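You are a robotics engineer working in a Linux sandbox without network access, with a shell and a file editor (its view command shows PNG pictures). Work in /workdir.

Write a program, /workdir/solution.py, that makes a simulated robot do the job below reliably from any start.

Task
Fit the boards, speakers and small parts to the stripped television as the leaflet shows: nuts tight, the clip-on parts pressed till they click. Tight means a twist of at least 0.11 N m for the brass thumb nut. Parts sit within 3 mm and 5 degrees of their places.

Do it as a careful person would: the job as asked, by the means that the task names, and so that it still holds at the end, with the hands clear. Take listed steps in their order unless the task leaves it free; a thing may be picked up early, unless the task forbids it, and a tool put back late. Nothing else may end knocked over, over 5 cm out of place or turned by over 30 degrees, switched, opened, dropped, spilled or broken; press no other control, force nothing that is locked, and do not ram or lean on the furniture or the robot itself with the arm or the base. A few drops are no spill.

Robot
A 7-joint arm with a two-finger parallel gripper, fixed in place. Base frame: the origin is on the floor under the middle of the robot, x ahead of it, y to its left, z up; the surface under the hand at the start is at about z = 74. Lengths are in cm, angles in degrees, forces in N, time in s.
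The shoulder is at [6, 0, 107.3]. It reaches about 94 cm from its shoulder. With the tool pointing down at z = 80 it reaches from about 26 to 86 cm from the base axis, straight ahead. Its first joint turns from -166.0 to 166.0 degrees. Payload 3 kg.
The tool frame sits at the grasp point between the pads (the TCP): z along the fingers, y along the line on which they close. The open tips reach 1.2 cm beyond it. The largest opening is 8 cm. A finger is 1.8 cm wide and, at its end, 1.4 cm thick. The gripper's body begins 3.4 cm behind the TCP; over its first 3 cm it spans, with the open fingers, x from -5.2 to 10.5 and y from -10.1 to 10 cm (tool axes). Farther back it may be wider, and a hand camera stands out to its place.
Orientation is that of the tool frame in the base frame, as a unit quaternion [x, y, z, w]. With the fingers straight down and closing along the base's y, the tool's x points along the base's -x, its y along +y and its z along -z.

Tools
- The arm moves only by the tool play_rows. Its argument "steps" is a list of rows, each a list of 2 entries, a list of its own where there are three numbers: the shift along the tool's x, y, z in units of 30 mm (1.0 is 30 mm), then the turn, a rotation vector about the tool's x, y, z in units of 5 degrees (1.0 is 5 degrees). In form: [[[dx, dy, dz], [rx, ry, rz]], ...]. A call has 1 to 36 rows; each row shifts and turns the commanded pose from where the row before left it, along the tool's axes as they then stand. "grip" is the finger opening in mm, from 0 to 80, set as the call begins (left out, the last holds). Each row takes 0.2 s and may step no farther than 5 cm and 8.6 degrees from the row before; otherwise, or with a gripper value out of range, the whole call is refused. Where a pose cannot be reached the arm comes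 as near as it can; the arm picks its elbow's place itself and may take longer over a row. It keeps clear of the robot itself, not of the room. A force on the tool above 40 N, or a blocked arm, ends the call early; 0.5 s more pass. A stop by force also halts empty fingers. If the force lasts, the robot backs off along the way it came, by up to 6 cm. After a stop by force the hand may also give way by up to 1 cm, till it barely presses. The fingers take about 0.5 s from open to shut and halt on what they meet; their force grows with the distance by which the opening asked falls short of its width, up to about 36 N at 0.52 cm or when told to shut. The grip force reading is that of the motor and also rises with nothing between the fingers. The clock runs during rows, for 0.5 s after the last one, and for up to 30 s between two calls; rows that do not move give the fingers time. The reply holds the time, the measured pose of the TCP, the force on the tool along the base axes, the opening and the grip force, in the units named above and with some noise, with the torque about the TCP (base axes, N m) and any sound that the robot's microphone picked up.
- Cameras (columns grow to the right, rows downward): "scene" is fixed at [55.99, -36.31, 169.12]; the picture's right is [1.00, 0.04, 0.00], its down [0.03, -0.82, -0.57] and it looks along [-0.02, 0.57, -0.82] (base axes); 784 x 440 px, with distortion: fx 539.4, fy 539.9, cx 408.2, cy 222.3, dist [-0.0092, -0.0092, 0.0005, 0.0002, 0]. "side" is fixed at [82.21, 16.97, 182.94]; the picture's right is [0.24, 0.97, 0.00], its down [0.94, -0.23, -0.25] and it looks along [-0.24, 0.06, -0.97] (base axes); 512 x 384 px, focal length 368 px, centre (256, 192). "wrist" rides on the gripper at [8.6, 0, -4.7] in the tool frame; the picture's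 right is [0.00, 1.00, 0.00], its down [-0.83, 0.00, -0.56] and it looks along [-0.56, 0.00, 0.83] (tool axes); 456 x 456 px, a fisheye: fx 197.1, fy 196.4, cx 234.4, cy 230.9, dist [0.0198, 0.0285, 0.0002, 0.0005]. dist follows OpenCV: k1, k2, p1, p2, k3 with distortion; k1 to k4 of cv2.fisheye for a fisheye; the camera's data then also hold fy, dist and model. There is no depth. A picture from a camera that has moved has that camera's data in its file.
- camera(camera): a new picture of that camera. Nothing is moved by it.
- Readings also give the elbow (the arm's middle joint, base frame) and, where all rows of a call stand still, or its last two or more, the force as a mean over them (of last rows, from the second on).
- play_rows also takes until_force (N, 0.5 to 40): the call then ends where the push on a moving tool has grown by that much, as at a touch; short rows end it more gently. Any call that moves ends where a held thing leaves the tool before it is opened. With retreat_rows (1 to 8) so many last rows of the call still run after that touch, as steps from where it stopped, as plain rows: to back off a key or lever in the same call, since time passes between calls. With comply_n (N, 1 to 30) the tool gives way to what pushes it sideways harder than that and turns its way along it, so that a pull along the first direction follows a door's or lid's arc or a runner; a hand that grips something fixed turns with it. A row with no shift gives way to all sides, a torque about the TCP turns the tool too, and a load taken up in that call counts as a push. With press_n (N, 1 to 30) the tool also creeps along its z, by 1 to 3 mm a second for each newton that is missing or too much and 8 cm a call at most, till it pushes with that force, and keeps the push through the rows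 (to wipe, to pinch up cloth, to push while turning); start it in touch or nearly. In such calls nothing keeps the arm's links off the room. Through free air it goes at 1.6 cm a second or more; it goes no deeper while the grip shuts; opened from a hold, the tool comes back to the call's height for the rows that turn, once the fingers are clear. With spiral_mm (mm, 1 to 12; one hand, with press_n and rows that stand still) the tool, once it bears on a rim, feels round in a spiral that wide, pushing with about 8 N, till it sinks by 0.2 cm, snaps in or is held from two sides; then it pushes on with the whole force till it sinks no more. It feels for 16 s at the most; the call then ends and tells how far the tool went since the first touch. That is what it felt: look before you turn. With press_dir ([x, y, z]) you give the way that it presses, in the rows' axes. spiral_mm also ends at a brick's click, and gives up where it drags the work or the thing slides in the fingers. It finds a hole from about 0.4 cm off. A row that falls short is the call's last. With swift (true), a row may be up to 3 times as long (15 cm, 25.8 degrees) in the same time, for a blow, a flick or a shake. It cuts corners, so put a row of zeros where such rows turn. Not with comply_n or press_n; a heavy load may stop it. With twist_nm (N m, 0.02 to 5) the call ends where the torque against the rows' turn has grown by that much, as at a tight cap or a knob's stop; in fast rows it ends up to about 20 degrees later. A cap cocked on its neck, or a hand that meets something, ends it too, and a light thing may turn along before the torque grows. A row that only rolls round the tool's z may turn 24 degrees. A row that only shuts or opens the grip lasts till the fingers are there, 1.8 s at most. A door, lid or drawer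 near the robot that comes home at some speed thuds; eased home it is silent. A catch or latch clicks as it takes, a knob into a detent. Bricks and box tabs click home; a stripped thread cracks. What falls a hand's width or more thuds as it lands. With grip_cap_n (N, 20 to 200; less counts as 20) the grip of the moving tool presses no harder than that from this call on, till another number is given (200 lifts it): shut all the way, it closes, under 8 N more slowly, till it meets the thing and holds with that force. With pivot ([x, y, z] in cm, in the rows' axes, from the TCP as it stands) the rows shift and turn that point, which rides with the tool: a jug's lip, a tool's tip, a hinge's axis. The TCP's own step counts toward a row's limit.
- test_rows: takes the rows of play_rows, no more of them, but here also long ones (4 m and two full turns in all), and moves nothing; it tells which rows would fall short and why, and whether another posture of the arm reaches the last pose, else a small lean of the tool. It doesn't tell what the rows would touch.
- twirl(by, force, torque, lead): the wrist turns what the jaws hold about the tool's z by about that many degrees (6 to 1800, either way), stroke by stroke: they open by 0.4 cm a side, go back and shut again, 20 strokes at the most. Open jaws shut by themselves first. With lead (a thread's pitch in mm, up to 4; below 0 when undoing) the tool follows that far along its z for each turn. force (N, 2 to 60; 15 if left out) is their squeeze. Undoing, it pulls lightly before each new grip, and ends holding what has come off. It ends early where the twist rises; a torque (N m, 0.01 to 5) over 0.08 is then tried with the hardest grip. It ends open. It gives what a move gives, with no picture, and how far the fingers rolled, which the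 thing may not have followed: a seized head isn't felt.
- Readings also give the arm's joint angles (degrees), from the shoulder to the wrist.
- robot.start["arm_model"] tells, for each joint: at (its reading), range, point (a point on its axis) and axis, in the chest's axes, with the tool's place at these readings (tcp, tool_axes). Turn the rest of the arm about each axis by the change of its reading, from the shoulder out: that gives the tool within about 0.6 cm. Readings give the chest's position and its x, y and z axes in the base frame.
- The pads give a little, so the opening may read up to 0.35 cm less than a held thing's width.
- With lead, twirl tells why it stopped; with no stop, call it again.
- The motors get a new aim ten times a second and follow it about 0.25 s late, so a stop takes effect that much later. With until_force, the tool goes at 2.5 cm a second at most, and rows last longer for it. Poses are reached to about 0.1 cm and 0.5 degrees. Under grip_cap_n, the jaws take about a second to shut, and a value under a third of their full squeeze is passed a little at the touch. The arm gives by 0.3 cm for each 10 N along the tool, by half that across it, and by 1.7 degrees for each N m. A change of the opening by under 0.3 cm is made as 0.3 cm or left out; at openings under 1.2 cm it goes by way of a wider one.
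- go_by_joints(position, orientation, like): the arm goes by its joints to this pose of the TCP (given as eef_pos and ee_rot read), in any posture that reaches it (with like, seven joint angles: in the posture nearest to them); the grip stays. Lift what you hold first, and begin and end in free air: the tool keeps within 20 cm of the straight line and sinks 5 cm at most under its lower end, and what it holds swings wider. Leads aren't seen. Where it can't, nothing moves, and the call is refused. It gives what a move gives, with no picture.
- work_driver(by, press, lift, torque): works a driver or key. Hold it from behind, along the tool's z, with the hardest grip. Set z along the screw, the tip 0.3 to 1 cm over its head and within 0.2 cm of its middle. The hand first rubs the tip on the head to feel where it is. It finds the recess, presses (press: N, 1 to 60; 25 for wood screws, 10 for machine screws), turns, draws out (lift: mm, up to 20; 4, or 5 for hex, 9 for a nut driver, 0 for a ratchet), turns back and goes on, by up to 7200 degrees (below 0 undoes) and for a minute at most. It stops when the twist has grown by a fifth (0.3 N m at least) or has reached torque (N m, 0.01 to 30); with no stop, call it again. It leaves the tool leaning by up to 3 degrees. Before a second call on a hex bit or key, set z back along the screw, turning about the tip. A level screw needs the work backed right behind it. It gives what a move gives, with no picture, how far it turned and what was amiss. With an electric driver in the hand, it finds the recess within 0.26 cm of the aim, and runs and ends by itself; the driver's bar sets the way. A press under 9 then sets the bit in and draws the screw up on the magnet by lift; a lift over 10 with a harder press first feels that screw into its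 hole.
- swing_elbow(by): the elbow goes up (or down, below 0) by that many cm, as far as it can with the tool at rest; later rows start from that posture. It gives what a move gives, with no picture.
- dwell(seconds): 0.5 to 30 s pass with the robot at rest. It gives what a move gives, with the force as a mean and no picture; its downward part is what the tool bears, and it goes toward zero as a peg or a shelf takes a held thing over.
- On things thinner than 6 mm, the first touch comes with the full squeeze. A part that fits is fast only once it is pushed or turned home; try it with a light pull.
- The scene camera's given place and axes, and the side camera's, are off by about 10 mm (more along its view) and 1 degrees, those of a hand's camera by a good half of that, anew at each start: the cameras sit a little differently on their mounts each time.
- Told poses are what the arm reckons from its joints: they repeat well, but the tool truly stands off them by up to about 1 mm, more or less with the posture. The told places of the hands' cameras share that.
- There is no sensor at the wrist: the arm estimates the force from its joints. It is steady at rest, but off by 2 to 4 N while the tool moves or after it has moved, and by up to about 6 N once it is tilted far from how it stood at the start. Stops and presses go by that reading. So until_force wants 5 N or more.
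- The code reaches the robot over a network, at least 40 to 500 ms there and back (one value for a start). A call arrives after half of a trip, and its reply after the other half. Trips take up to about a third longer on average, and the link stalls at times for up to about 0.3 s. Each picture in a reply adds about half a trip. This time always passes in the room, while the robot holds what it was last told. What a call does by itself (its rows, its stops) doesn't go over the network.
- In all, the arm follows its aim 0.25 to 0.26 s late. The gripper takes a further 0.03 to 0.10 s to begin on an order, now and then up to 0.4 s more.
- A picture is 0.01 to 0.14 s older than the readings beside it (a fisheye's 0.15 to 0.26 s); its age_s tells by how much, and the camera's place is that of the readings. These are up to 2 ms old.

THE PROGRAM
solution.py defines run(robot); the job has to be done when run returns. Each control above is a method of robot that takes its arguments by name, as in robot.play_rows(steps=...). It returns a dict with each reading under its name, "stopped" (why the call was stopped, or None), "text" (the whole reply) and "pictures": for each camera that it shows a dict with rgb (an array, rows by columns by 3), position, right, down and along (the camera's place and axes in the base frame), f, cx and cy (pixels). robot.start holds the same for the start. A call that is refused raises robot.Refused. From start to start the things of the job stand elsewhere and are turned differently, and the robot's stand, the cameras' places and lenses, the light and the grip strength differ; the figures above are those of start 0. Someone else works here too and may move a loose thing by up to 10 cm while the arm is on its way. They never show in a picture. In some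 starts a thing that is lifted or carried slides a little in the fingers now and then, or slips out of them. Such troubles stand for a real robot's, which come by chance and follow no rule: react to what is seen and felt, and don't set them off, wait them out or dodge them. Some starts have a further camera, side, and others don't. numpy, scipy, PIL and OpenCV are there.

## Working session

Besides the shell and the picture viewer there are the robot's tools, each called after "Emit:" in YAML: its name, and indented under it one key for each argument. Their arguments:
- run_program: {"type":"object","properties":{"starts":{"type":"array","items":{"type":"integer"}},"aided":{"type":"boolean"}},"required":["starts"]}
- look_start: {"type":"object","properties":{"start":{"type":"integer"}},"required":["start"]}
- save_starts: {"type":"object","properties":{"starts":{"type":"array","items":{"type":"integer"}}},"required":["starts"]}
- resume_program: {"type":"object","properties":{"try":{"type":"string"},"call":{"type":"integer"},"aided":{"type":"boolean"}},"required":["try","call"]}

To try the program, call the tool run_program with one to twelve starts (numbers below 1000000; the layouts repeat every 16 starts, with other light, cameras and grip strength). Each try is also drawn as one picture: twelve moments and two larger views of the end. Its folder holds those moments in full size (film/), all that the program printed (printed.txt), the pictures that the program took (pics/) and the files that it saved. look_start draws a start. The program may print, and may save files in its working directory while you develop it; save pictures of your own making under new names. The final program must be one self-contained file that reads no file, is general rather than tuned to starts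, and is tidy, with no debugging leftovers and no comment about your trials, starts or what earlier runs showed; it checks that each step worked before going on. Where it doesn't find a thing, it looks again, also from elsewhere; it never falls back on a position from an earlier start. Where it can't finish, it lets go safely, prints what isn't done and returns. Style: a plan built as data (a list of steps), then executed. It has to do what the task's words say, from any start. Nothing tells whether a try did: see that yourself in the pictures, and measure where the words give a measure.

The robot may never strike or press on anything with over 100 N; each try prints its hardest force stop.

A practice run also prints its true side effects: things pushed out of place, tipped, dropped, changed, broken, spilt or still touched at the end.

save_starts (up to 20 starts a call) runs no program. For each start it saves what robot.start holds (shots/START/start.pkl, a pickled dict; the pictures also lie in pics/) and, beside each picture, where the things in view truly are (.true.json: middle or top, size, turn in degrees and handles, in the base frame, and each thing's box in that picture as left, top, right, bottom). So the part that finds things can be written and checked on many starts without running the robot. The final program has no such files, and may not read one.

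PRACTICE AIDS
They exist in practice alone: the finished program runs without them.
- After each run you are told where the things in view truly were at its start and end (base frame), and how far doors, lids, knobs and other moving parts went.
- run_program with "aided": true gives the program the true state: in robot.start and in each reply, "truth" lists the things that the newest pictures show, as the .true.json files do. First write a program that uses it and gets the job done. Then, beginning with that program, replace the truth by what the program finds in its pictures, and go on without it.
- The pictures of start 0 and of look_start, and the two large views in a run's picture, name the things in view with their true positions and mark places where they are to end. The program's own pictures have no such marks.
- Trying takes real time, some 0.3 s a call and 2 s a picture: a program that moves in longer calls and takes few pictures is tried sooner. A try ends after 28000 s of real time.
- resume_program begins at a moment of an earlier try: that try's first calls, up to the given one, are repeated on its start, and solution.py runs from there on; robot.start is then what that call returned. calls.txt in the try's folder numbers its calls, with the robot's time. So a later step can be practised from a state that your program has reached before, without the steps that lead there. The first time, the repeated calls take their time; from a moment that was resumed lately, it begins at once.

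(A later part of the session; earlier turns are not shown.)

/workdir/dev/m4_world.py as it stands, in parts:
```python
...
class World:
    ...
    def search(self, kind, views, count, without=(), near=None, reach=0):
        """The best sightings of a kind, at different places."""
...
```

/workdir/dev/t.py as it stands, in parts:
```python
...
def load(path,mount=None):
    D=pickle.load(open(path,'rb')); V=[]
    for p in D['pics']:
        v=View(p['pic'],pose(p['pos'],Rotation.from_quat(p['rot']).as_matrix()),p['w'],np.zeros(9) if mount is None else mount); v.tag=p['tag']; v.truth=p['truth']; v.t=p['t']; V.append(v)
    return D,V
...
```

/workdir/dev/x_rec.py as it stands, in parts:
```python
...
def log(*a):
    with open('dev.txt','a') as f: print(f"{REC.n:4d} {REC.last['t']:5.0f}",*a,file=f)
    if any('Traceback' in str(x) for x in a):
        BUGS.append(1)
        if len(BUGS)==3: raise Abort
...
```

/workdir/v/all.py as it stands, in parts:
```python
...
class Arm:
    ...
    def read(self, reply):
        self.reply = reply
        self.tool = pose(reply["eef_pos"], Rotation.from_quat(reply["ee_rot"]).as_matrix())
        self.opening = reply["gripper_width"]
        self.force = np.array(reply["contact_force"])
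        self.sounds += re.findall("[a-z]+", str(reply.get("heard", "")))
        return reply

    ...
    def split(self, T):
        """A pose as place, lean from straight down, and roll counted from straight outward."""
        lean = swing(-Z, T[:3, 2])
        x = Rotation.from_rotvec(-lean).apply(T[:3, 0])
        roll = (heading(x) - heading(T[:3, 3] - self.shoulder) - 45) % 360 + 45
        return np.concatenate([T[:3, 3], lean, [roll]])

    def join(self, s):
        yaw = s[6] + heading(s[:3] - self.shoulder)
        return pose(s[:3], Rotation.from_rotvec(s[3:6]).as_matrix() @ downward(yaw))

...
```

Emit:
run_program:
  starts: [212,211,5316,77004,200,77022]
  aided: true

```text
start 212: the program ran to its end; ended at 2395 s after 980 calls; force stops 0; side effects: none; picture: runs/035_start212/film.png
truly, at the start (base frame, cm): nylon spacer middle [27.9, 45.0, 75.4], turned 20.0 degrees; nylon spacer middle [34.4, 33.6, 74.6], turned -39.0 degrees; nylon spacer middle [28.7, 40.5, 74.6], turned -46.0 degrees; nylon spacer middle [40.2, 36.2, 75.4], turned 92.0 degrees; green main board middle [88.4, 28.8, 76.3], turned 36.0 degrees; blue timing board middle [20.6, 74.4, 76.3], turned -45.0 degrees; brass thumb nut middle [41.8, 30.1, 75.5], turned -148.0 degrees; brass thumb nut middle [52.6, 23.2, 75.5], turned -43.0 degrees; brass thumb nut middle [46.9, 22.0, 74.7], turned -98.0 degrees; brass thumb nut middle [42.7, 24.9, 74.7], turned -61.0 degrees; black heat sink middle [68.2, 22.1, 75.6], turned 43.0 degrees; brown supply board middle [32.2, 77.4, 77.1], turned 56.0 degrees; tin shield middle [27.7, 66.6, 75.8], turned -45.0 degrees; small speaker middle [11.6, 69.7, 76.0], turned 127.0 degrees; small speaker middle [54.6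, 13.8, 75.5], turned 133.0 degrees; white mains inlet middle [17.9, 69.6, 75.7], turned 134.0 degrees
truly, at the end (base frame, cm): green main board middle [59.3, 42.3, 78.6], turned -45.0 degrees; blue timing board middle [53.5, 53.6, 77.3], turned -45.0 degrees; brass thumb nut middle [57.9, 49.4, 78.4], turned 19.0 degrees; brass thumb nut middle [66.4, 40.9, 78.4], turned 104.0 degrees; brass thumb nut middle [60.7, 35.2, 78.4], turned -44.0 degrees; brass thumb nut middle [52.2, 43.8, 78.4], turned 52.0 degrees; black heat sink middle [59.3, 43.5, 78.7], turned -45.0 degrees; brown supply board middle [43.8, 59.1, 78.7], turned -45.0 degrees; tin shield middle [53.6, 53.5, 77.4], turned -45.0 degrees; small speaker middle [35.5, 49.7, 77.6], turned -45.0 degrees; small speaker middle [52.4, 32.7, 77.6], turned -45.0 degrees; white mains inlet middle [35.4, 56.7, 77.5], turned 135.0 degrees; red key block middle [43.7, 41.0, 77.4], turned -45.0 degrees; yellow cable saddle middle [42.2, 49.3, 77.4], turned -45.0 degrees; yellow cable saddle middle [48.1, 46.0, 77.4], turned 135.0 degrees; black socket plate middle [65.3, 36.2, 78.1], turned -45.0 degrees
All parts are fitted.

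start 211: the program ran to its end; ended at 2417 s after 887 calls; force stops 0; side effects: none; picture: runs/035_start211/film.png
truly, at the start (base frame, cm): nylon spacer middle [38.1, 31.3, 75.4], turned -107.0 degrees; nylon spacer middle [38.5, 22.6, 74.6], turned 29.0 degrees; nylon spacer middle [34.9, 34.6, 75.4], turned 76.0 degrees; nylon spacer middle [29.9, 32.2, 74.6], turned -143.0 degrees; green main board middle [87.8, 17.6, 76.4], turned 161.0 degrees; blue timing board middle [20.6, 67.3, 76.3], turned -45.0 degrees; brass thumb nut middle [24.9, 42.1, 75.5], turned -151.0 degrees; brass thumb nut middle [41.2, 19.4, 74.7], turned -126.0 degrees; brass thumb nut middle [46.1, 19.0, 75.5], turned -27.0 degrees; brass thumb nut middle [53.8, 16.3, 75.5], turned 0.0 degrees; black heat sink middle [57.0, 8.1, 75.6], turned -122.0 degrees; brown supply board middle [37.2, 68.7, 76.8], turned -62.0 degrees; tin shield middle [28.6, 60.5, 75.8], turned -81.0 degrees; small speaker middle [22.0, 55.2, 76.0], turned -45.0 degrees; small speaker middle [65.4, 12.4, 76.0], turned -45.0 degrees; white mains inlet middle [16.0, 61.4, 75.7], turned -45.0 degrees
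truly, at the end (base frame, cm): green main board middle [58.9, 35.0, 78.6], turned -46.0 degrees; blue timing board middle [53.3, 46.2, 77.3], turned -46.0 degrees; brass thumb nut middle [60.2, 27.9, 78.4], turned 175.0 degrees; brass thumb nut middle [57.6, 42.1, 78.4], turned 15.0 degrees; brass thumb nut middle [51.9, 36.5, 78.4], turned 47.0 degrees; brass thumb nut middle [66.0, 33.4, 78.4], turned -37.0 degrees; black heat sink middle [59.0, 36.2, 78.7], turned -46.0 degrees; brown supply board middle [43.7, 51.9, 78.7], turned -46.0 degrees; tin shield middle [53.3, 46.2, 77.4], turned -46.0 degrees; small speaker middle [35.2, 42.6, 77.6], turned -46.0 degrees; small speaker middle [51.9, 25.4, 77.6], turned -47.0 degrees; white mains inlet middle [35.2, 49.6, 77.5], turned 134.0 degrees; red key block middle [43.4, 33.8, 77.4], turned -46.0 degrees; yellow cable saddle middle [41.9, 42.2, 77.4], turned -46.0 degrees; yellow cable saddle middle [47.8, 38.8, 77.4], turned -46.0 degrees; black socket plate middle [64.9, 28.8, 78.1], turned -46.0 degrees
All parts are fitted.

start 5316: the program ran to its end; ended at 2454 s after 1028 calls; force stops 0; side effects: none; picture: runs/035_start5316/film.png
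truly, at the start (base frame, cm): nylon spacer middle [27.9, 45.0, 75.4], turned 20.0 degrees; nylon spacer middle [34.4, 33.6, 74.6], turned -39.0 degrees; nylon spacer middle [28.7, 40.5, 74.6], turned -46.0 degrees; nylon spacer middle [40.2, 36.2, 75.4], turned 92.0 degrees; green main board middle [88.4, 28.8, 76.3], turned 36.0 degrees; blue timing board middle [20.6, 74.4, 76.3], turned -45.0 degrees; brass thumb nut middle [41.8, 30.1, 75.5], turned -148.0 degrees; brass thumb nut middle [52.6, 23.2, 75.5], turned -43.0 degrees; brass thumb nut middle [46.9, 22.0, 74.7], turned -98.0 degrees; brass thumb nut middle [42.7, 24.9, 74.7], turned -61.0 degrees; black heat sink middle [68.2, 22.1, 75.6], turned 43.0 degrees; brown supply board middle [32.2, 77.4, 77.1], turned 56.0 degrees; tin shield middle [27.7, 66.6, 75.8], turned -45.0 degrees; small speaker middle [11.6, 69.7, 76.0], turned 127.0 degrees; small speaker middle [54.6, 13.8, 75.5], turned 133.0 degrees; white mains inlet middle [17.9, 69.6, 75.7], turned 134.0 degrees
truly, at the end (base frame, cm): green main board middle [59.3, 42.4, 78.6], turned -45.0 degrees; blue timing board middle [53.5, 53.5, 77.3], turned -45.0 degrees; brass thumb nut middle [57.9, 49.4, 78.4], turned -154.0 degrees; brass thumb nut middle [66.3, 40.9, 78.4], turned 112.0 degrees; brass thumb nut middle [60.7, 35.3, 78.4], turned -91.0 degrees; brass thumb nut middle [52.2, 43.8, 78.4], turned 58.0 degrees; black heat sink middle [59.3, 43.5, 78.7], turned -45.0 degrees; brown supply board middle [43.8, 59.1, 78.7], turned -45.0 degrees; tin shield middle [53.6, 53.5, 77.4], turned -45.0 degrees; small speaker middle [35.5, 49.8, 77.6], turned -45.0 degrees; small speaker middle [52.4, 32.7, 77.6], turned -45.0 degrees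; white mains inlet middle [35.4, 56.7, 77.5], turned 135.0 degrees; red key block middle [43.7, 41.0, 77.4], turned -46.0 degrees; yellow cable saddle middle [42.2, 49.4, 77.4], turned -45.0 degrees; yellow cable saddle middle [48.1, 46.0, 77.4], turned 134.0 degrees; black socket plate middle [65.3, 36.2, 78.1], turned -45.0 degrees
All parts are fitted.

start 77004: the program ran to its end; ended at 2285 s after 913 calls; force stops 0; side effects: none; picture: runs/035_start77004/film.png
truly, at the start (base frame, cm): nylon spacer middle [28.0, 26.2, 74.6], turned 40.0 degrees; nylon spacer middle [35.3, 26.8, 75.4], turned 90.0 degrees; nylon spacer middle [32.6, 25.0, 75.4], turned 46.0 degrees; nylon spacer middle [45.8, 8.2, 74.6], turned -97.0 degrees; green main board middle [80.8, 17.2, 76.8], turned 101.0 degrees; blue timing board middle [20.6, 60.2, 76.3], turned -45.0 degrees; brass thumb nut middle [29.3, 34.8, 75.5], turned -62.0 degrees; brass thumb nut middle [34.8, 18.3, 74.7], turned 98.0 degrees; brass thumb nut middle [38.2, 20.8, 75.5], turned 112.0 degrees; brass thumb nut middle [52.5, 8.6, 75.5], turned -45.0 degrees; black heat sink middle [54.5, 3.7, 75.6], turned 16.0 degrees; brown supply board middle [32.7, 66.3, 77.1], turned 174.0 degrees; tin shield middle [27.7, 52.5, 75.8], turned -45.0 degrees; small speaker middle [22.0, 48.1, 76.0], turned -45.0 degrees; small speaker middle [79.2, -7.1, 75.2], turned -162.0 degrees; white mains inlet middle [14.9, 53.2, 75.7], turned 9.0 degrees
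truly, at the end (base frame, cm): green main board middle [59.3, 28.1, 78.6], turned -45.0 degrees; blue timing board middle [53.6, 39.2, 77.3], turned -45.0 degrees; brass thumb nut middle [60.6, 20.9, 78.4], turned 30.0 degrees; brass thumb nut middle [52.2, 29.5, 78.4], turned -123.0 degrees; brass thumb nut middle [66.3, 26.5, 78.4], turned -150.0 degrees; brass thumb nut middle [57.9, 35.1, 78.4], turned 58.0 degrees; black heat sink middle [59.3, 29.2, 78.7], turned -45.0 degrees; brown supply board middle [43.8, 44.8, 78.7], turned -45.0 degrees; tin shield middle [53.6, 39.2, 77.4], turned -45.0 degrees; small speaker middle [35.5, 35.4, 77.6], turned -45.0 degrees; small speaker middle [52.3, 18.3, 77.6], turned -45.0 degrees; white mains inlet middle [35.4, 42.4, 77.5], turned -46.0 degrees; red key block middle [43.7, 26.7, 77.4], turned -46.0 degrees; yellow cable saddle middle [42.2, 35.0, 77.4], turned -46.0 degrees; yellow cable saddle middle [48.1, 31.7, 77.4], turned -45.0 degrees; black socket plate middle [65.3, 21.9, 78.1], turned -45.0 degrees
Mishap: the supply board slipped out of the fingers.
All parts are fitted.

start 200: the program ran to its end; ended at 2798 s after 1037 calls; force stops 1, the hardest at 40 N; side effects: none; picture: runs/035_start200/film.png
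truly, at the start (base frame, cm): nylon spacer middle [17.7, 30.3, 74.6], turned 44.0 degrees; nylon spacer middle [26.7, 25.4, 75.4], turned -12.0 degrees; nylon spacer middle [34.4, 13.6, 74.6], turned -43.0 degrees; nylon spacer middle [45.3, 1.4, 74.6], turned -83.0 degrees; green main board middle [78.8, 8.2, 76.7], turned -7.0 degrees; blue timing board middle [17.1, 56.7, 76.3], turned -45.0 degrees; brass thumb nut middle [26.7, 19.4, 74.7], turned -18.0 degrees; brass thumb nut middle [30.2, 14.9, 74.7], turned -2.0 degrees; brass thumb nut middle [38.7, 9.1, 74.7], turned 139.0 degrees; brass thumb nut middle [39.7, 14.9, 75.5], turned 103.0 degrees; black heat sink middle [62.7, -4.2, 75.6], turned 159.0 degrees; brown supply board middle [23.8, 67.7, 76.4], turned 68.0 degrees; tin shield middle [27.2, 50.6, 75.8], turned -29.0 degrees; small speaker middle [18.4, 44.6, 76.0], turned -45.0 degrees; small speaker middle [55.2, -10.0, 75.3], turned 148.0 degrees; white mains inlet middle [12.7, 54.1, 75.7], turned 73.0 degrees
truly, at the end (base frame, cm): nylon spacer middle [48.7, 25.9, 77.0], turned 43.0 degrees; nylon spacer middle [57.1, 17.5, 77.0], turned 114.0 degrees; green main board middle [55.7, 24.5, 78.6], turned -45.0 degrees; blue timing board middle [49.9, 35.7, 77.3], turned -45.0 degrees; brass thumb nut middle [48.6, 25.9, 78.4], turned -179.0 degrees; brass thumb nut middle [57.1, 17.4, 78.4], turned 34.0 degrees; brass thumb nut middle [62.8, 23.0, 78.4], turned -130.0 degrees; brass thumb nut middle [54.3, 31.6, 78.4], turned 76.0 degrees; black heat sink middle [55.7, 25.6, 78.7], turned 135.0 degrees; brown supply board middle [40.2, 41.2, 78.7], turned -45.0 degrees; tin shield middle [49.9, 35.7, 77.4], turned -45.0 degrees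; small speaker middle [31.9, 31.8, 77.6], turned -45.0 degrees; small speaker middle [48.8, 14.8, 77.6], turned -45.0 degrees; white mains inlet middle [31.8, 38.8, 77.5], turned 135.0 degrees; red key block middle [40.1, 23.1, 77.4], turned -45.0 degrees; yellow cable saddle middle [38.6, 31.5, 77.4], turned -45.0 degrees
Mishap: the socket plate has slid down between the fingers.
Mishap: the supply board slipped out of the fingers.
All parts are fitted.

start 77022: the program ran to its end; ended at 2351 s after 940 calls; force stops 0; side effects: none; picture: runs/035_start77022/film.png
truly, at the start (base frame, cm): nylon spacer middle [26.4, 41.9, 74.6], turned 50.0 degrees; nylon spacer middle [31.0, 44.1, 75.4], turned 0.0 degrees; nylon spacer middle [41.6, 28.9, 75.4], turned -99.0 degrees; nylon spacer middle [34.5, 33.6, 74.6], turned 129.0 degrees; green main board middle [88.2, 16.7, 76.0], turned -125.0 degrees; blue timing board middle [24.2, 70.9, 76.3], turned -45.0 degrees; brass thumb nut middle [26.7, 39.4, 74.7], turned 22.0 degrees; brass thumb nut middle [48.4, 22.5, 75.5], turned 147.0 degrees; brass thumb nut middle [43.6, 25.5, 74.7], turned 149.0 degrees; brass thumb nut middle [51.4, 24.4, 75.5], turned 36.0 degrees; black heat sink middle [62.7, 17.9, 75.6], turned 114.0 degrees; brown supply board middle [34.8, 74.4, 77.1], turned -45.0 degrees; tin shield middle [31.3, 63.1, 75.8], turned -45.0 degrees; small speaker middle [25.5, 58.8, 76.0], turned -45.0 degrees; small speaker middle [69.6, 13.6, 76.0], turned 64.0 degrees; white mains inlet middle [28.6, 80.1, 75.7], turned 55.0 degrees
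truly, at the end (base frame, cm): nylon spacer middle [55.8, 40.2, 77.0], turned -171.0 degrees; green main board middle [62.8, 38.6, 78.6], turned -46.0 degrees; blue timing board middle [57.1, 49.9, 77.3], turned -46.0 degrees; brass thumb nut middle [64.2, 31.6, 78.4], turned -167.0 degrees; brass thumb nut middle [55.7, 40.1, 78.4], turned -162.0 degrees; brass thumb nut middle [69.9, 37.2, 78.4], turned -96.0 degrees; brass thumb nut middle [61.5, 45.8, 78.4], turned 96.0 degrees; black heat sink middle [62.8, 39.8, 78.7], turned 134.0 degrees; brown supply board middle [47.4, 55.5, 78.7], turned -46.0 degrees; tin shield middle [57.1, 49.9, 77.4], turned -46.0 degrees; small speaker middle [39.0, 46.2, 77.6], turned -46.0 degrees; small speaker middle [55.8, 29.0, 77.6], turned -46.0 degrees; white mains inlet middle [39.0, 53.1, 77.5], turned 135.0 degrees; red key block middle [47.2, 37.4, 77.4], turned 134.0 degrees; yellow cable saddle middle [45.8, 45.7, 77.3], turned -45.0 degrees; yellow cable saddle middle [51.6, 42.4, 77.4], turned -45.0 degrees
All parts are fitted.
```

```bash
cd /workdir; for s in 212 211 5316 77004 200 77022; do echo "# $s"; grep -E -A2 "missed|blocked|trouble|short|stuck" runs/035_start$s/dev.txt | cut -c1-220; done; python - <<'E'
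import pickle
D=pickle.load(open('/workdir/runs/035_start200/log.pkl','rb'))
for i,r in enumerate(D['replies']):
    if 'stopped' in r[4] and 'as much as was asked' not in r[4] and 'sank' not in r[4] and 'torque' not in r[4]:
        print(r[:4], [l for l in r[4].splitlines() if 'stopped' in l or 'contact_force' in l or 'eef_pos' in l])
E
```

```text
# 212
# 211
# 5316
# 77004
 401  1156 missed speaker [22.  48.1 75.9]
 407  1168 identify speaker -0.44/0.05/0.27 t85/0 e[ 8.5 12.6 -1.3]
 417  1189 identify speaker 1.42/0.62/0.28 t1/0 e[ 0.  0. -0.]
--
 596  1670 trouble the supply board slipped out of the fingers 0.0
 603  1681 identify supply board 1.12/0.53/0.35 t0/0 e[ 0.1 -0.  -0.2]
 605  1690 pick axY o3.9 G[-0.2  0.   2.9] sl0 tilt0 c0.27 share 0.52 moved [-0.02  0.02  0.07]
# 200
 561  1727 trouble the socket plate has slid down between the fingers 0.31
 564  1730 held 0.81>0.81 [-0.01  0.02  0.14  1.1  -2.    0.  ] t2
 569  1740 set down -0.01 [ 0.7 -0.5  0.8]
--
 696  2039 short 0 (np.float64(5.293504522582577), 19.92098233956143) [26.5, 28.0, 28.2, 125.0, -26.4, 33.2, -80.2] stopped in row 20: the held thing left the tool; the commanded pose is now the measured one
 696  2039 trouble the supply board slipped out of the fingers 0.0
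 703  2053 identify supply board 1.00/0.44/0.34 t20/20 e[ 0. -0. -0.]
 705  2059 pick axY o3.9 G[-0.2  0.   2.9] sl0 tilt20 c0.42 share 0.44 moved [-0.01 -0.02  0.01]
# 77022
(696, 'play_rows', {}, 31) ['eef_pos: [37.04, 45.77, 82.55]', 'contact_force: [0.3, 2.3, -1.5]', 'stopped in row 20: the held thing left the tool; the commanded pose is now the measured one']
(998, 'play_rows', {'grip': 29.8}, 4) ['eef_pos: [44.36, 27.92, 78.16]', 'contact_force: [-0.3, 0.3, -0.4]', 'stopped in row 1: the force on the tool passed its limit at 40 N (the readings are from after the stop); the commanded pose is now the measured one']
```

```bash
cd /workdir; python - <<'E'
import glob,re
for d in sorted(glob.glob('runs/02[3-9]*/dev.txt')+glob.glob('runs/035*/dev.txt')+glob.glob('runs/017*/dev.txt')):
    L=open(d).read().splitlines(); on=False; out=[]
    for l in L:
        m=re.match(r' *\d+ +\d+ == (\d+) (.*)',l)
        if m: on='supply' in m[2]
        elif on and re.search(r' (shut|hold|held|trouble) ',l):
            l=re.sub(r'^ *\d+ +\d+ ','',l); l=re.sub(r' +',' ',l)
            out.append(re.sub(r'\[.*\] ','',l) if l.startswith('shut') else l[:62])
    if out: print(d.split('/')[1],' | '.join(out)[:330])
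E
```

```text
017_start12 shut 2.77 for 2.66 34.1 | hover held 0.44 [ 0.1 -0.11 0.03 0. 0.3 -0. ] wide 0.44 [0.11 
017_start9 shut 2.76 for 2.66 44.0 | trouble the arm did not get where it was sent (stopped in row  | shut 2.72 for 2.66 43.9 | hover held 0.43 [ 0.05 0.09 -0.01 -0.6 0.4 -0.2 ] wide 0.42 [ 
023_start0 shut 2.74 for 2.66 35.8 | held 0.46>0.46 [-0. 0. -0.03 1.1 -0. 0.3 ] t1/1 e[-0. 0.1 -0. 
023_start1 shut 2.74 for 2.66 39.3 | held 0.45>0.45 [ 0.08 -0. 0.04 -0.5 -0.3 0.2 ] t1/1 e[-0. -0.1
023_start11 shut 2.75 for 2.66 40.1 | held 0.22>0.43 [ 0.03 0.04 0.48 -0.2 1.7 0.1 ] t2/2 e[-0. -0.1
023_start13 shut 2.73 for 2.66 39.0 | held 0.43>0.43 [ 0. 0.01 -0.03 -0.5 -0.2 -0.1 ] t1/1 e[-0. 0. 
023_start14 shut 2.74 for 2.66 39.9 | held 0.37>0.37 [ 0.02 -0.02 0.04 0.4 0.1 0.2 ] t1/1 e[ 0.1 -0.
023_start15 shut 2.76 for 2.66 34.8 | trouble the arm did not get where it was sent (stopped in row  | shut 2.76 for 2.66 35.0 | held 0.41>0.41 [ 0.02 0.01 -0.01 -0.1 0.6 0.1 ] t1/1 e[ 0.1 -0
023_start4 shut 2.77 for 2.66 39.8 | held 0.43>0.43 [ 0.05 -0.03 -0. -0.2 -0.2 0.2 ] t0/0 e[ 0.1 -0
023_start5 shut 5.73 for 5.73 39.1 | held 0.37>0.37 [ 0.04 -0.03 -0.03 -0.2 -0.7 -0.1 ] t1/1 e[ 0. 
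023_start7 shut 2.75 for 2.66 40.9 | held 0.41>0.41 [ 0.05 -0.03 0.02 -0.5 -0.2 0. ] t1/1 e[-0. 0.1
023_start8 shut 2.73 for 2.66 38.1 | held 0.40>0.40 [ 0.05 -0.02 0.04 -0.1 0.2 0.1 ] t0/0 e[ 0.1 -0
023_start9 shut 2.76 for 2.66 44.5 | held 0.50>0.50 [-0.05 0.02 0.01 0.6 -0.1 -0.2 ] t0/1 e[0. 0. 0
024_start15 shut 2.73 for 2.66 35.4 | hold 0.47 0.0 | hold 0.47 0.0 | held 0.46>0.46 [-0.02 -0.01 0.02 0.2 -0.1 -0.3 ] t0/0 e[-0. -0
024_start16 shut 2.75 for 2.66 39.8 | hold 0.52 0.0 | hold 0.52 0.02 | held 0.46>0.46 [ 0.04 -0.05 -0.04 -0.1 -0.3 -0. ] t0/0 e[0. 0.
024_start18 shut 2.76 for 2.66 41.0 | hold 0.56 0.0 | hold 0.56 0.0 | held 0.36>0.36 [ 0.02 -0.01 -0.01 0.1 -0.3 0.4 ] t0/0 e[ 0. -0 | spiral [ 0.04 -0.08 0.25] F[-1. -0. 0.] w2.76 stopped in row 1
024_start19 shut 2.74 for 2.66 32.1 | hold 0.51 0.0 | hold 0.51 0.0 | held 0.45>0.45 [ 0.12 0.02 -0.03 0.9 -0.8 0.1 ] t1/1 e[ 0. -0. | spiral [-0.01 -0.15 0.26] F[-1. 1. -0.] w2.75 stopped in row 1
024_start25 shut 2.72 for 2.66 44.1 | hold 0.53 0.0 | hold 0.53 0.0 | held 0.41>0.41 [-0.05 -0.01 0.04 0.5 -0.2 0.3 ] t1/1 e[-0. 0. 
024_start26 shut 2.72 for 2.66 36.0 | hold 0.52 0.0 | hold 0.52 0.0 | held 0.38>0.38 [ 0.03 -0. 0.01 0.4 -0.2 0.4 ] t0/0 e[ 0.1 -0. 
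024_start29 shut 2.75 for 2.66 45.1 | hold 0.57 0.0 | hold 0.57 0.0 | held 0.46>0.46 [ 0.02 -0.03 0.01 -0.4 -0.2 -0.2 ] t1/0 e[0.1 0
024_start31 shut 2.76 for 2.66 33.0 | hold 0.59 0.0 | hold 0.59 0.0 | held 0.50>0.50 [ 0.01 0.02 -0.03 -0. 0.5 -0.4 ] t0/1 e[0.1 0.  | spiral [ 0.09 -0.21 0.18] F[-0. -2. 2.] w2.76 stopped in row 1
029_start113 shut 2.73 for 2.66 39.6 | hold 0.54 0.0 | hold 0.54 0.0 | held 0.47>0.47 [ 0.02 -0.05 0.02 -0.4 -0.5 0.2 ] t0/1 e[0. 0.1 | spiral [ 0.01 -0.03 0.26] F[ 2. 0. -0.] w2.73 stopped in row 1
029_start22 shut 2.76 for 2.66 33.2 | hold 0.9 0.0 | hold 0.9 0.0 | held 0.43>0.43 [-0. 0. 0.02 -0.7 -0. -0.5 ] t0/0 e[-0. -0.1 -0
029_start29 shut 2.75 for 2.66 45.0 | hold 0.6 0.0 | hold 0.6 0.0 | held 0.44>0.44 [ 0.05 -0.03 -0.04 0.3 -0.1 -0. ] t0/1 e[0.1 0.
029_start30 shut 2.76 for 2.66 38.4 | hold 0.58 0.0 | hold 0.58 0.0 | held 0.46>0.46 [ 0.01 -0.01 0. 0. -0.7 -0.1 ] t1/1 e[ 0. 0. -0 | spiral [-0.19 -0.12 0.16] F[ 0. -1. 1.] w2.76 stopped in row 1
029_start32 shut 2.74 for 2.66 42.6 | hold 0.56 0.0 | hold 0.56 0.0 | held 0.42>0.42 [-0.02 -0.01 0.05 0.4 -0.2 -0.2 ] t1/1 e[ 0. -0
029_start34 shut 2.76 for 2.66 36.0 | hold 0.58 0.0 | hold 0.58 0.0 | held 0.40>0.40 [ 0.02 0.01 -0.04 -0.1 -0.6 0.2 ] t1/0 e[ 0.1 - | spiral [ 0.01 -0.04 0.23] F[ 1. -1. 2.] w2.76 stopped in row 1
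029_start35 shut 2.74 for 2.66 41.0 | hold 0.52 0.0 | hold 0.52 0.0 | held 0.42>0.42 [ 0.03 -0.03 0.02 -0.3 0.1 -0.1 ] t1/1 e[0. 0. 
029_start36 shut 2.75 for 2.66 45.2 | hold 1.16 0.0 | hold 1.16 0.0 | held 0.48>0.48 [ 0.06 0.01 0.01 -0.3 -0.4 0.2 ] t0/0 e[-0. 0. 
029_start37 shut 5.73 for 5.73 44.5 | hold 0.61 0.0 | hold 0.61 0.0 | held 0.38>0.38 [ 0.02 -0.02 -0.04 -0.6 0.1 0. ] t0/0 e[-0. -0.
029_start39 shut 2.75 for 2.66 37.3 | hold 0.62 0.0 | hold 0.62 0.0 | held 0.35>0.35 [ 0.03 -0.05 0.04 -0.2 0. -0.3 ] t0/0 e[ 0. 0. 
029_start40 shut 2.76 for 2.66 41.0 | hold 0.56 0.0 | hold 0.56 0.0 | held 0.35>0.35 [ 0. 0. 0.03 -0.3 0.1 -0. ] t0/0 e[-0. -0. -0.1
035_start200 shut 2.72 for 2.66 42.1 | hold 0.47 0.0 | short 0 (np.float64(5.293504522582577), 19.92098233956143) [26 | trouble the supply board slipped out of the fingers 0.0 | shut 2.75 for 2.66 41.6 | hold 0.58 0.0 | hold 0.58 0.0 | held 0.35>0.35 [0.01 0.01 0. 0.4 0.4 0.1 ] t1/1 e[0. 0. 0.]
035_start211 shut 2.76 for 2.66 33.8 | hold 0.58 0.0 | hold 0.58 0.0 | held 0.46>0.46 [ 0.08 0.02 0.01 0. -0.5 -0. ] t1/1 e[ 0. -0.1 
035_start212 shut 2.76 for 2.66 33.2 | hold 1.2 0.0 | hold 1.2 0.0 | held 0.46>0.46 [ 0.01 -0.02 0. -0.1 -0.3 0.3 ] t0/0 e[0. 0. 0. | spiral [0.05 0.01 0.23] F[-1. -0. -1.] w2.76 stopped in row 10
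035_start5316 shut 2.75 for 2.66 41.0 | hold 1.26 0.0 | hold 1.26 0.0 | held 0.47>0.47 [ 0.04 0.01 0.03 -0. -0.2 -0.3 ] t0/0 e[ 0.1 -0 | spiral [ 0.09 -0.1 0.27] F[-1. 2. 2.] w2.75 stopped in row 10:
035_start77004 shut 2.74 for 2.66 40.3 | trouble the supply board slipped out of the fingers 0.0 | shut 2.74 for 2.66 40.2 | hold 0.57 0.0 | hold 0.57 0.0 | held 0.42>0.42 [ 0.02 -0. -0.01 -0. 0.1 -0.1 ] t0/0 e[-0. -0. 
035_start77022 shut 2.75 for 2.66 41.5 | hold 0.56 0.0 | hold 0.56 0.0 | held 0.41>0.41 [ 0.08 -0.02 -0.01 0.1 -0.6 0.1 ] t0/0 e[ 0.1 -
```

```bash
cd /workdir; ls; ls dev; wc -l dev/m*.py dev/final_v1.py solution.py; cat dev/build.py
```

```text
dev
pics
runs
shots
solution.py
start0
v
ba.py
bak
bak2
base.py
build.py
c_b.py
c_cal.py
c_cl.py
c_d.py
c_d2.py
c_en.py
c_eq.py
c_fc.py
c_find.py
c_gone.py
c_gone2.py
c_held.py
c_id.py
c_ms.py
c_plan.py
c_q.py
c_sp.py
c_st.py
dp.py
e1.py
e10.py
e11.py
e12.py
e13.py
e14.py
e15.py
e16.py
e17.py
e18.py
e19.py
e2.py
e3.py
e4.py
e5.py
e6.py
e7.py
e8.py
e9.py
f_parts.py
f_parts2.py
f_tv.py
final_v1.py
jq.py
lg.py
m0_core.py
m1_arm.py
m1b_stuff.py
m2_solid.py
m2b_models.py
m2c_parts.py
m3_find.py
m3b_search.py
m3c_parts.py
m4_world.py
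m5_hand.py
m6_eyes.py
m7_find.py
m8_handle.py
m9_fit.py
pv.py
rp.py
shapes.py
sheet.py
show.py
t.py
x_rec.py
   171 dev/m0_core.py
   175 dev/m1_arm.py
    46 dev/m1b_stuff.py
   247 dev/m2_solid.py
    33 dev/m2b_models.py
    12 dev/m2c_parts.py
    48 dev/m3_find.py
   111 dev/m3b_search.py
   148 dev/m3c_parts.py
   199 dev/m4_world.py
   278 dev/m5_hand.py
   183 dev/m6_eyes.py
   102 dev/m7_find.py
   174 dev/m8_handle.py
   291 dev/m9_fit.py
  2193 dev/final_v1.py
  2286 solution.py
  6697 total
"build.py [extra dev files...]: modules + extras -> solution.py"
import sys,glob
files=sorted(glob.glob('/workdir/dev/m[0-9]*_*.py')); dev=len(sys.argv)>1
if dev: files+=['/workdir/dev/x_rec.py']+['/workdir/dev/'+a for a in sys.argv[1:]]
src='\n'.join(open(f).read().strip('\n')+'\n\n' for f in files).rstrip('\n')+'\n'
if not dev: src=''.join(l for l in src.splitlines(True) if not l.rstrip().endswith('#dev'))
compile(src,'solution.py','exec'); open('/workdir/solution.py','w').write(src); print(len(src.splitlines()),'lines')
```

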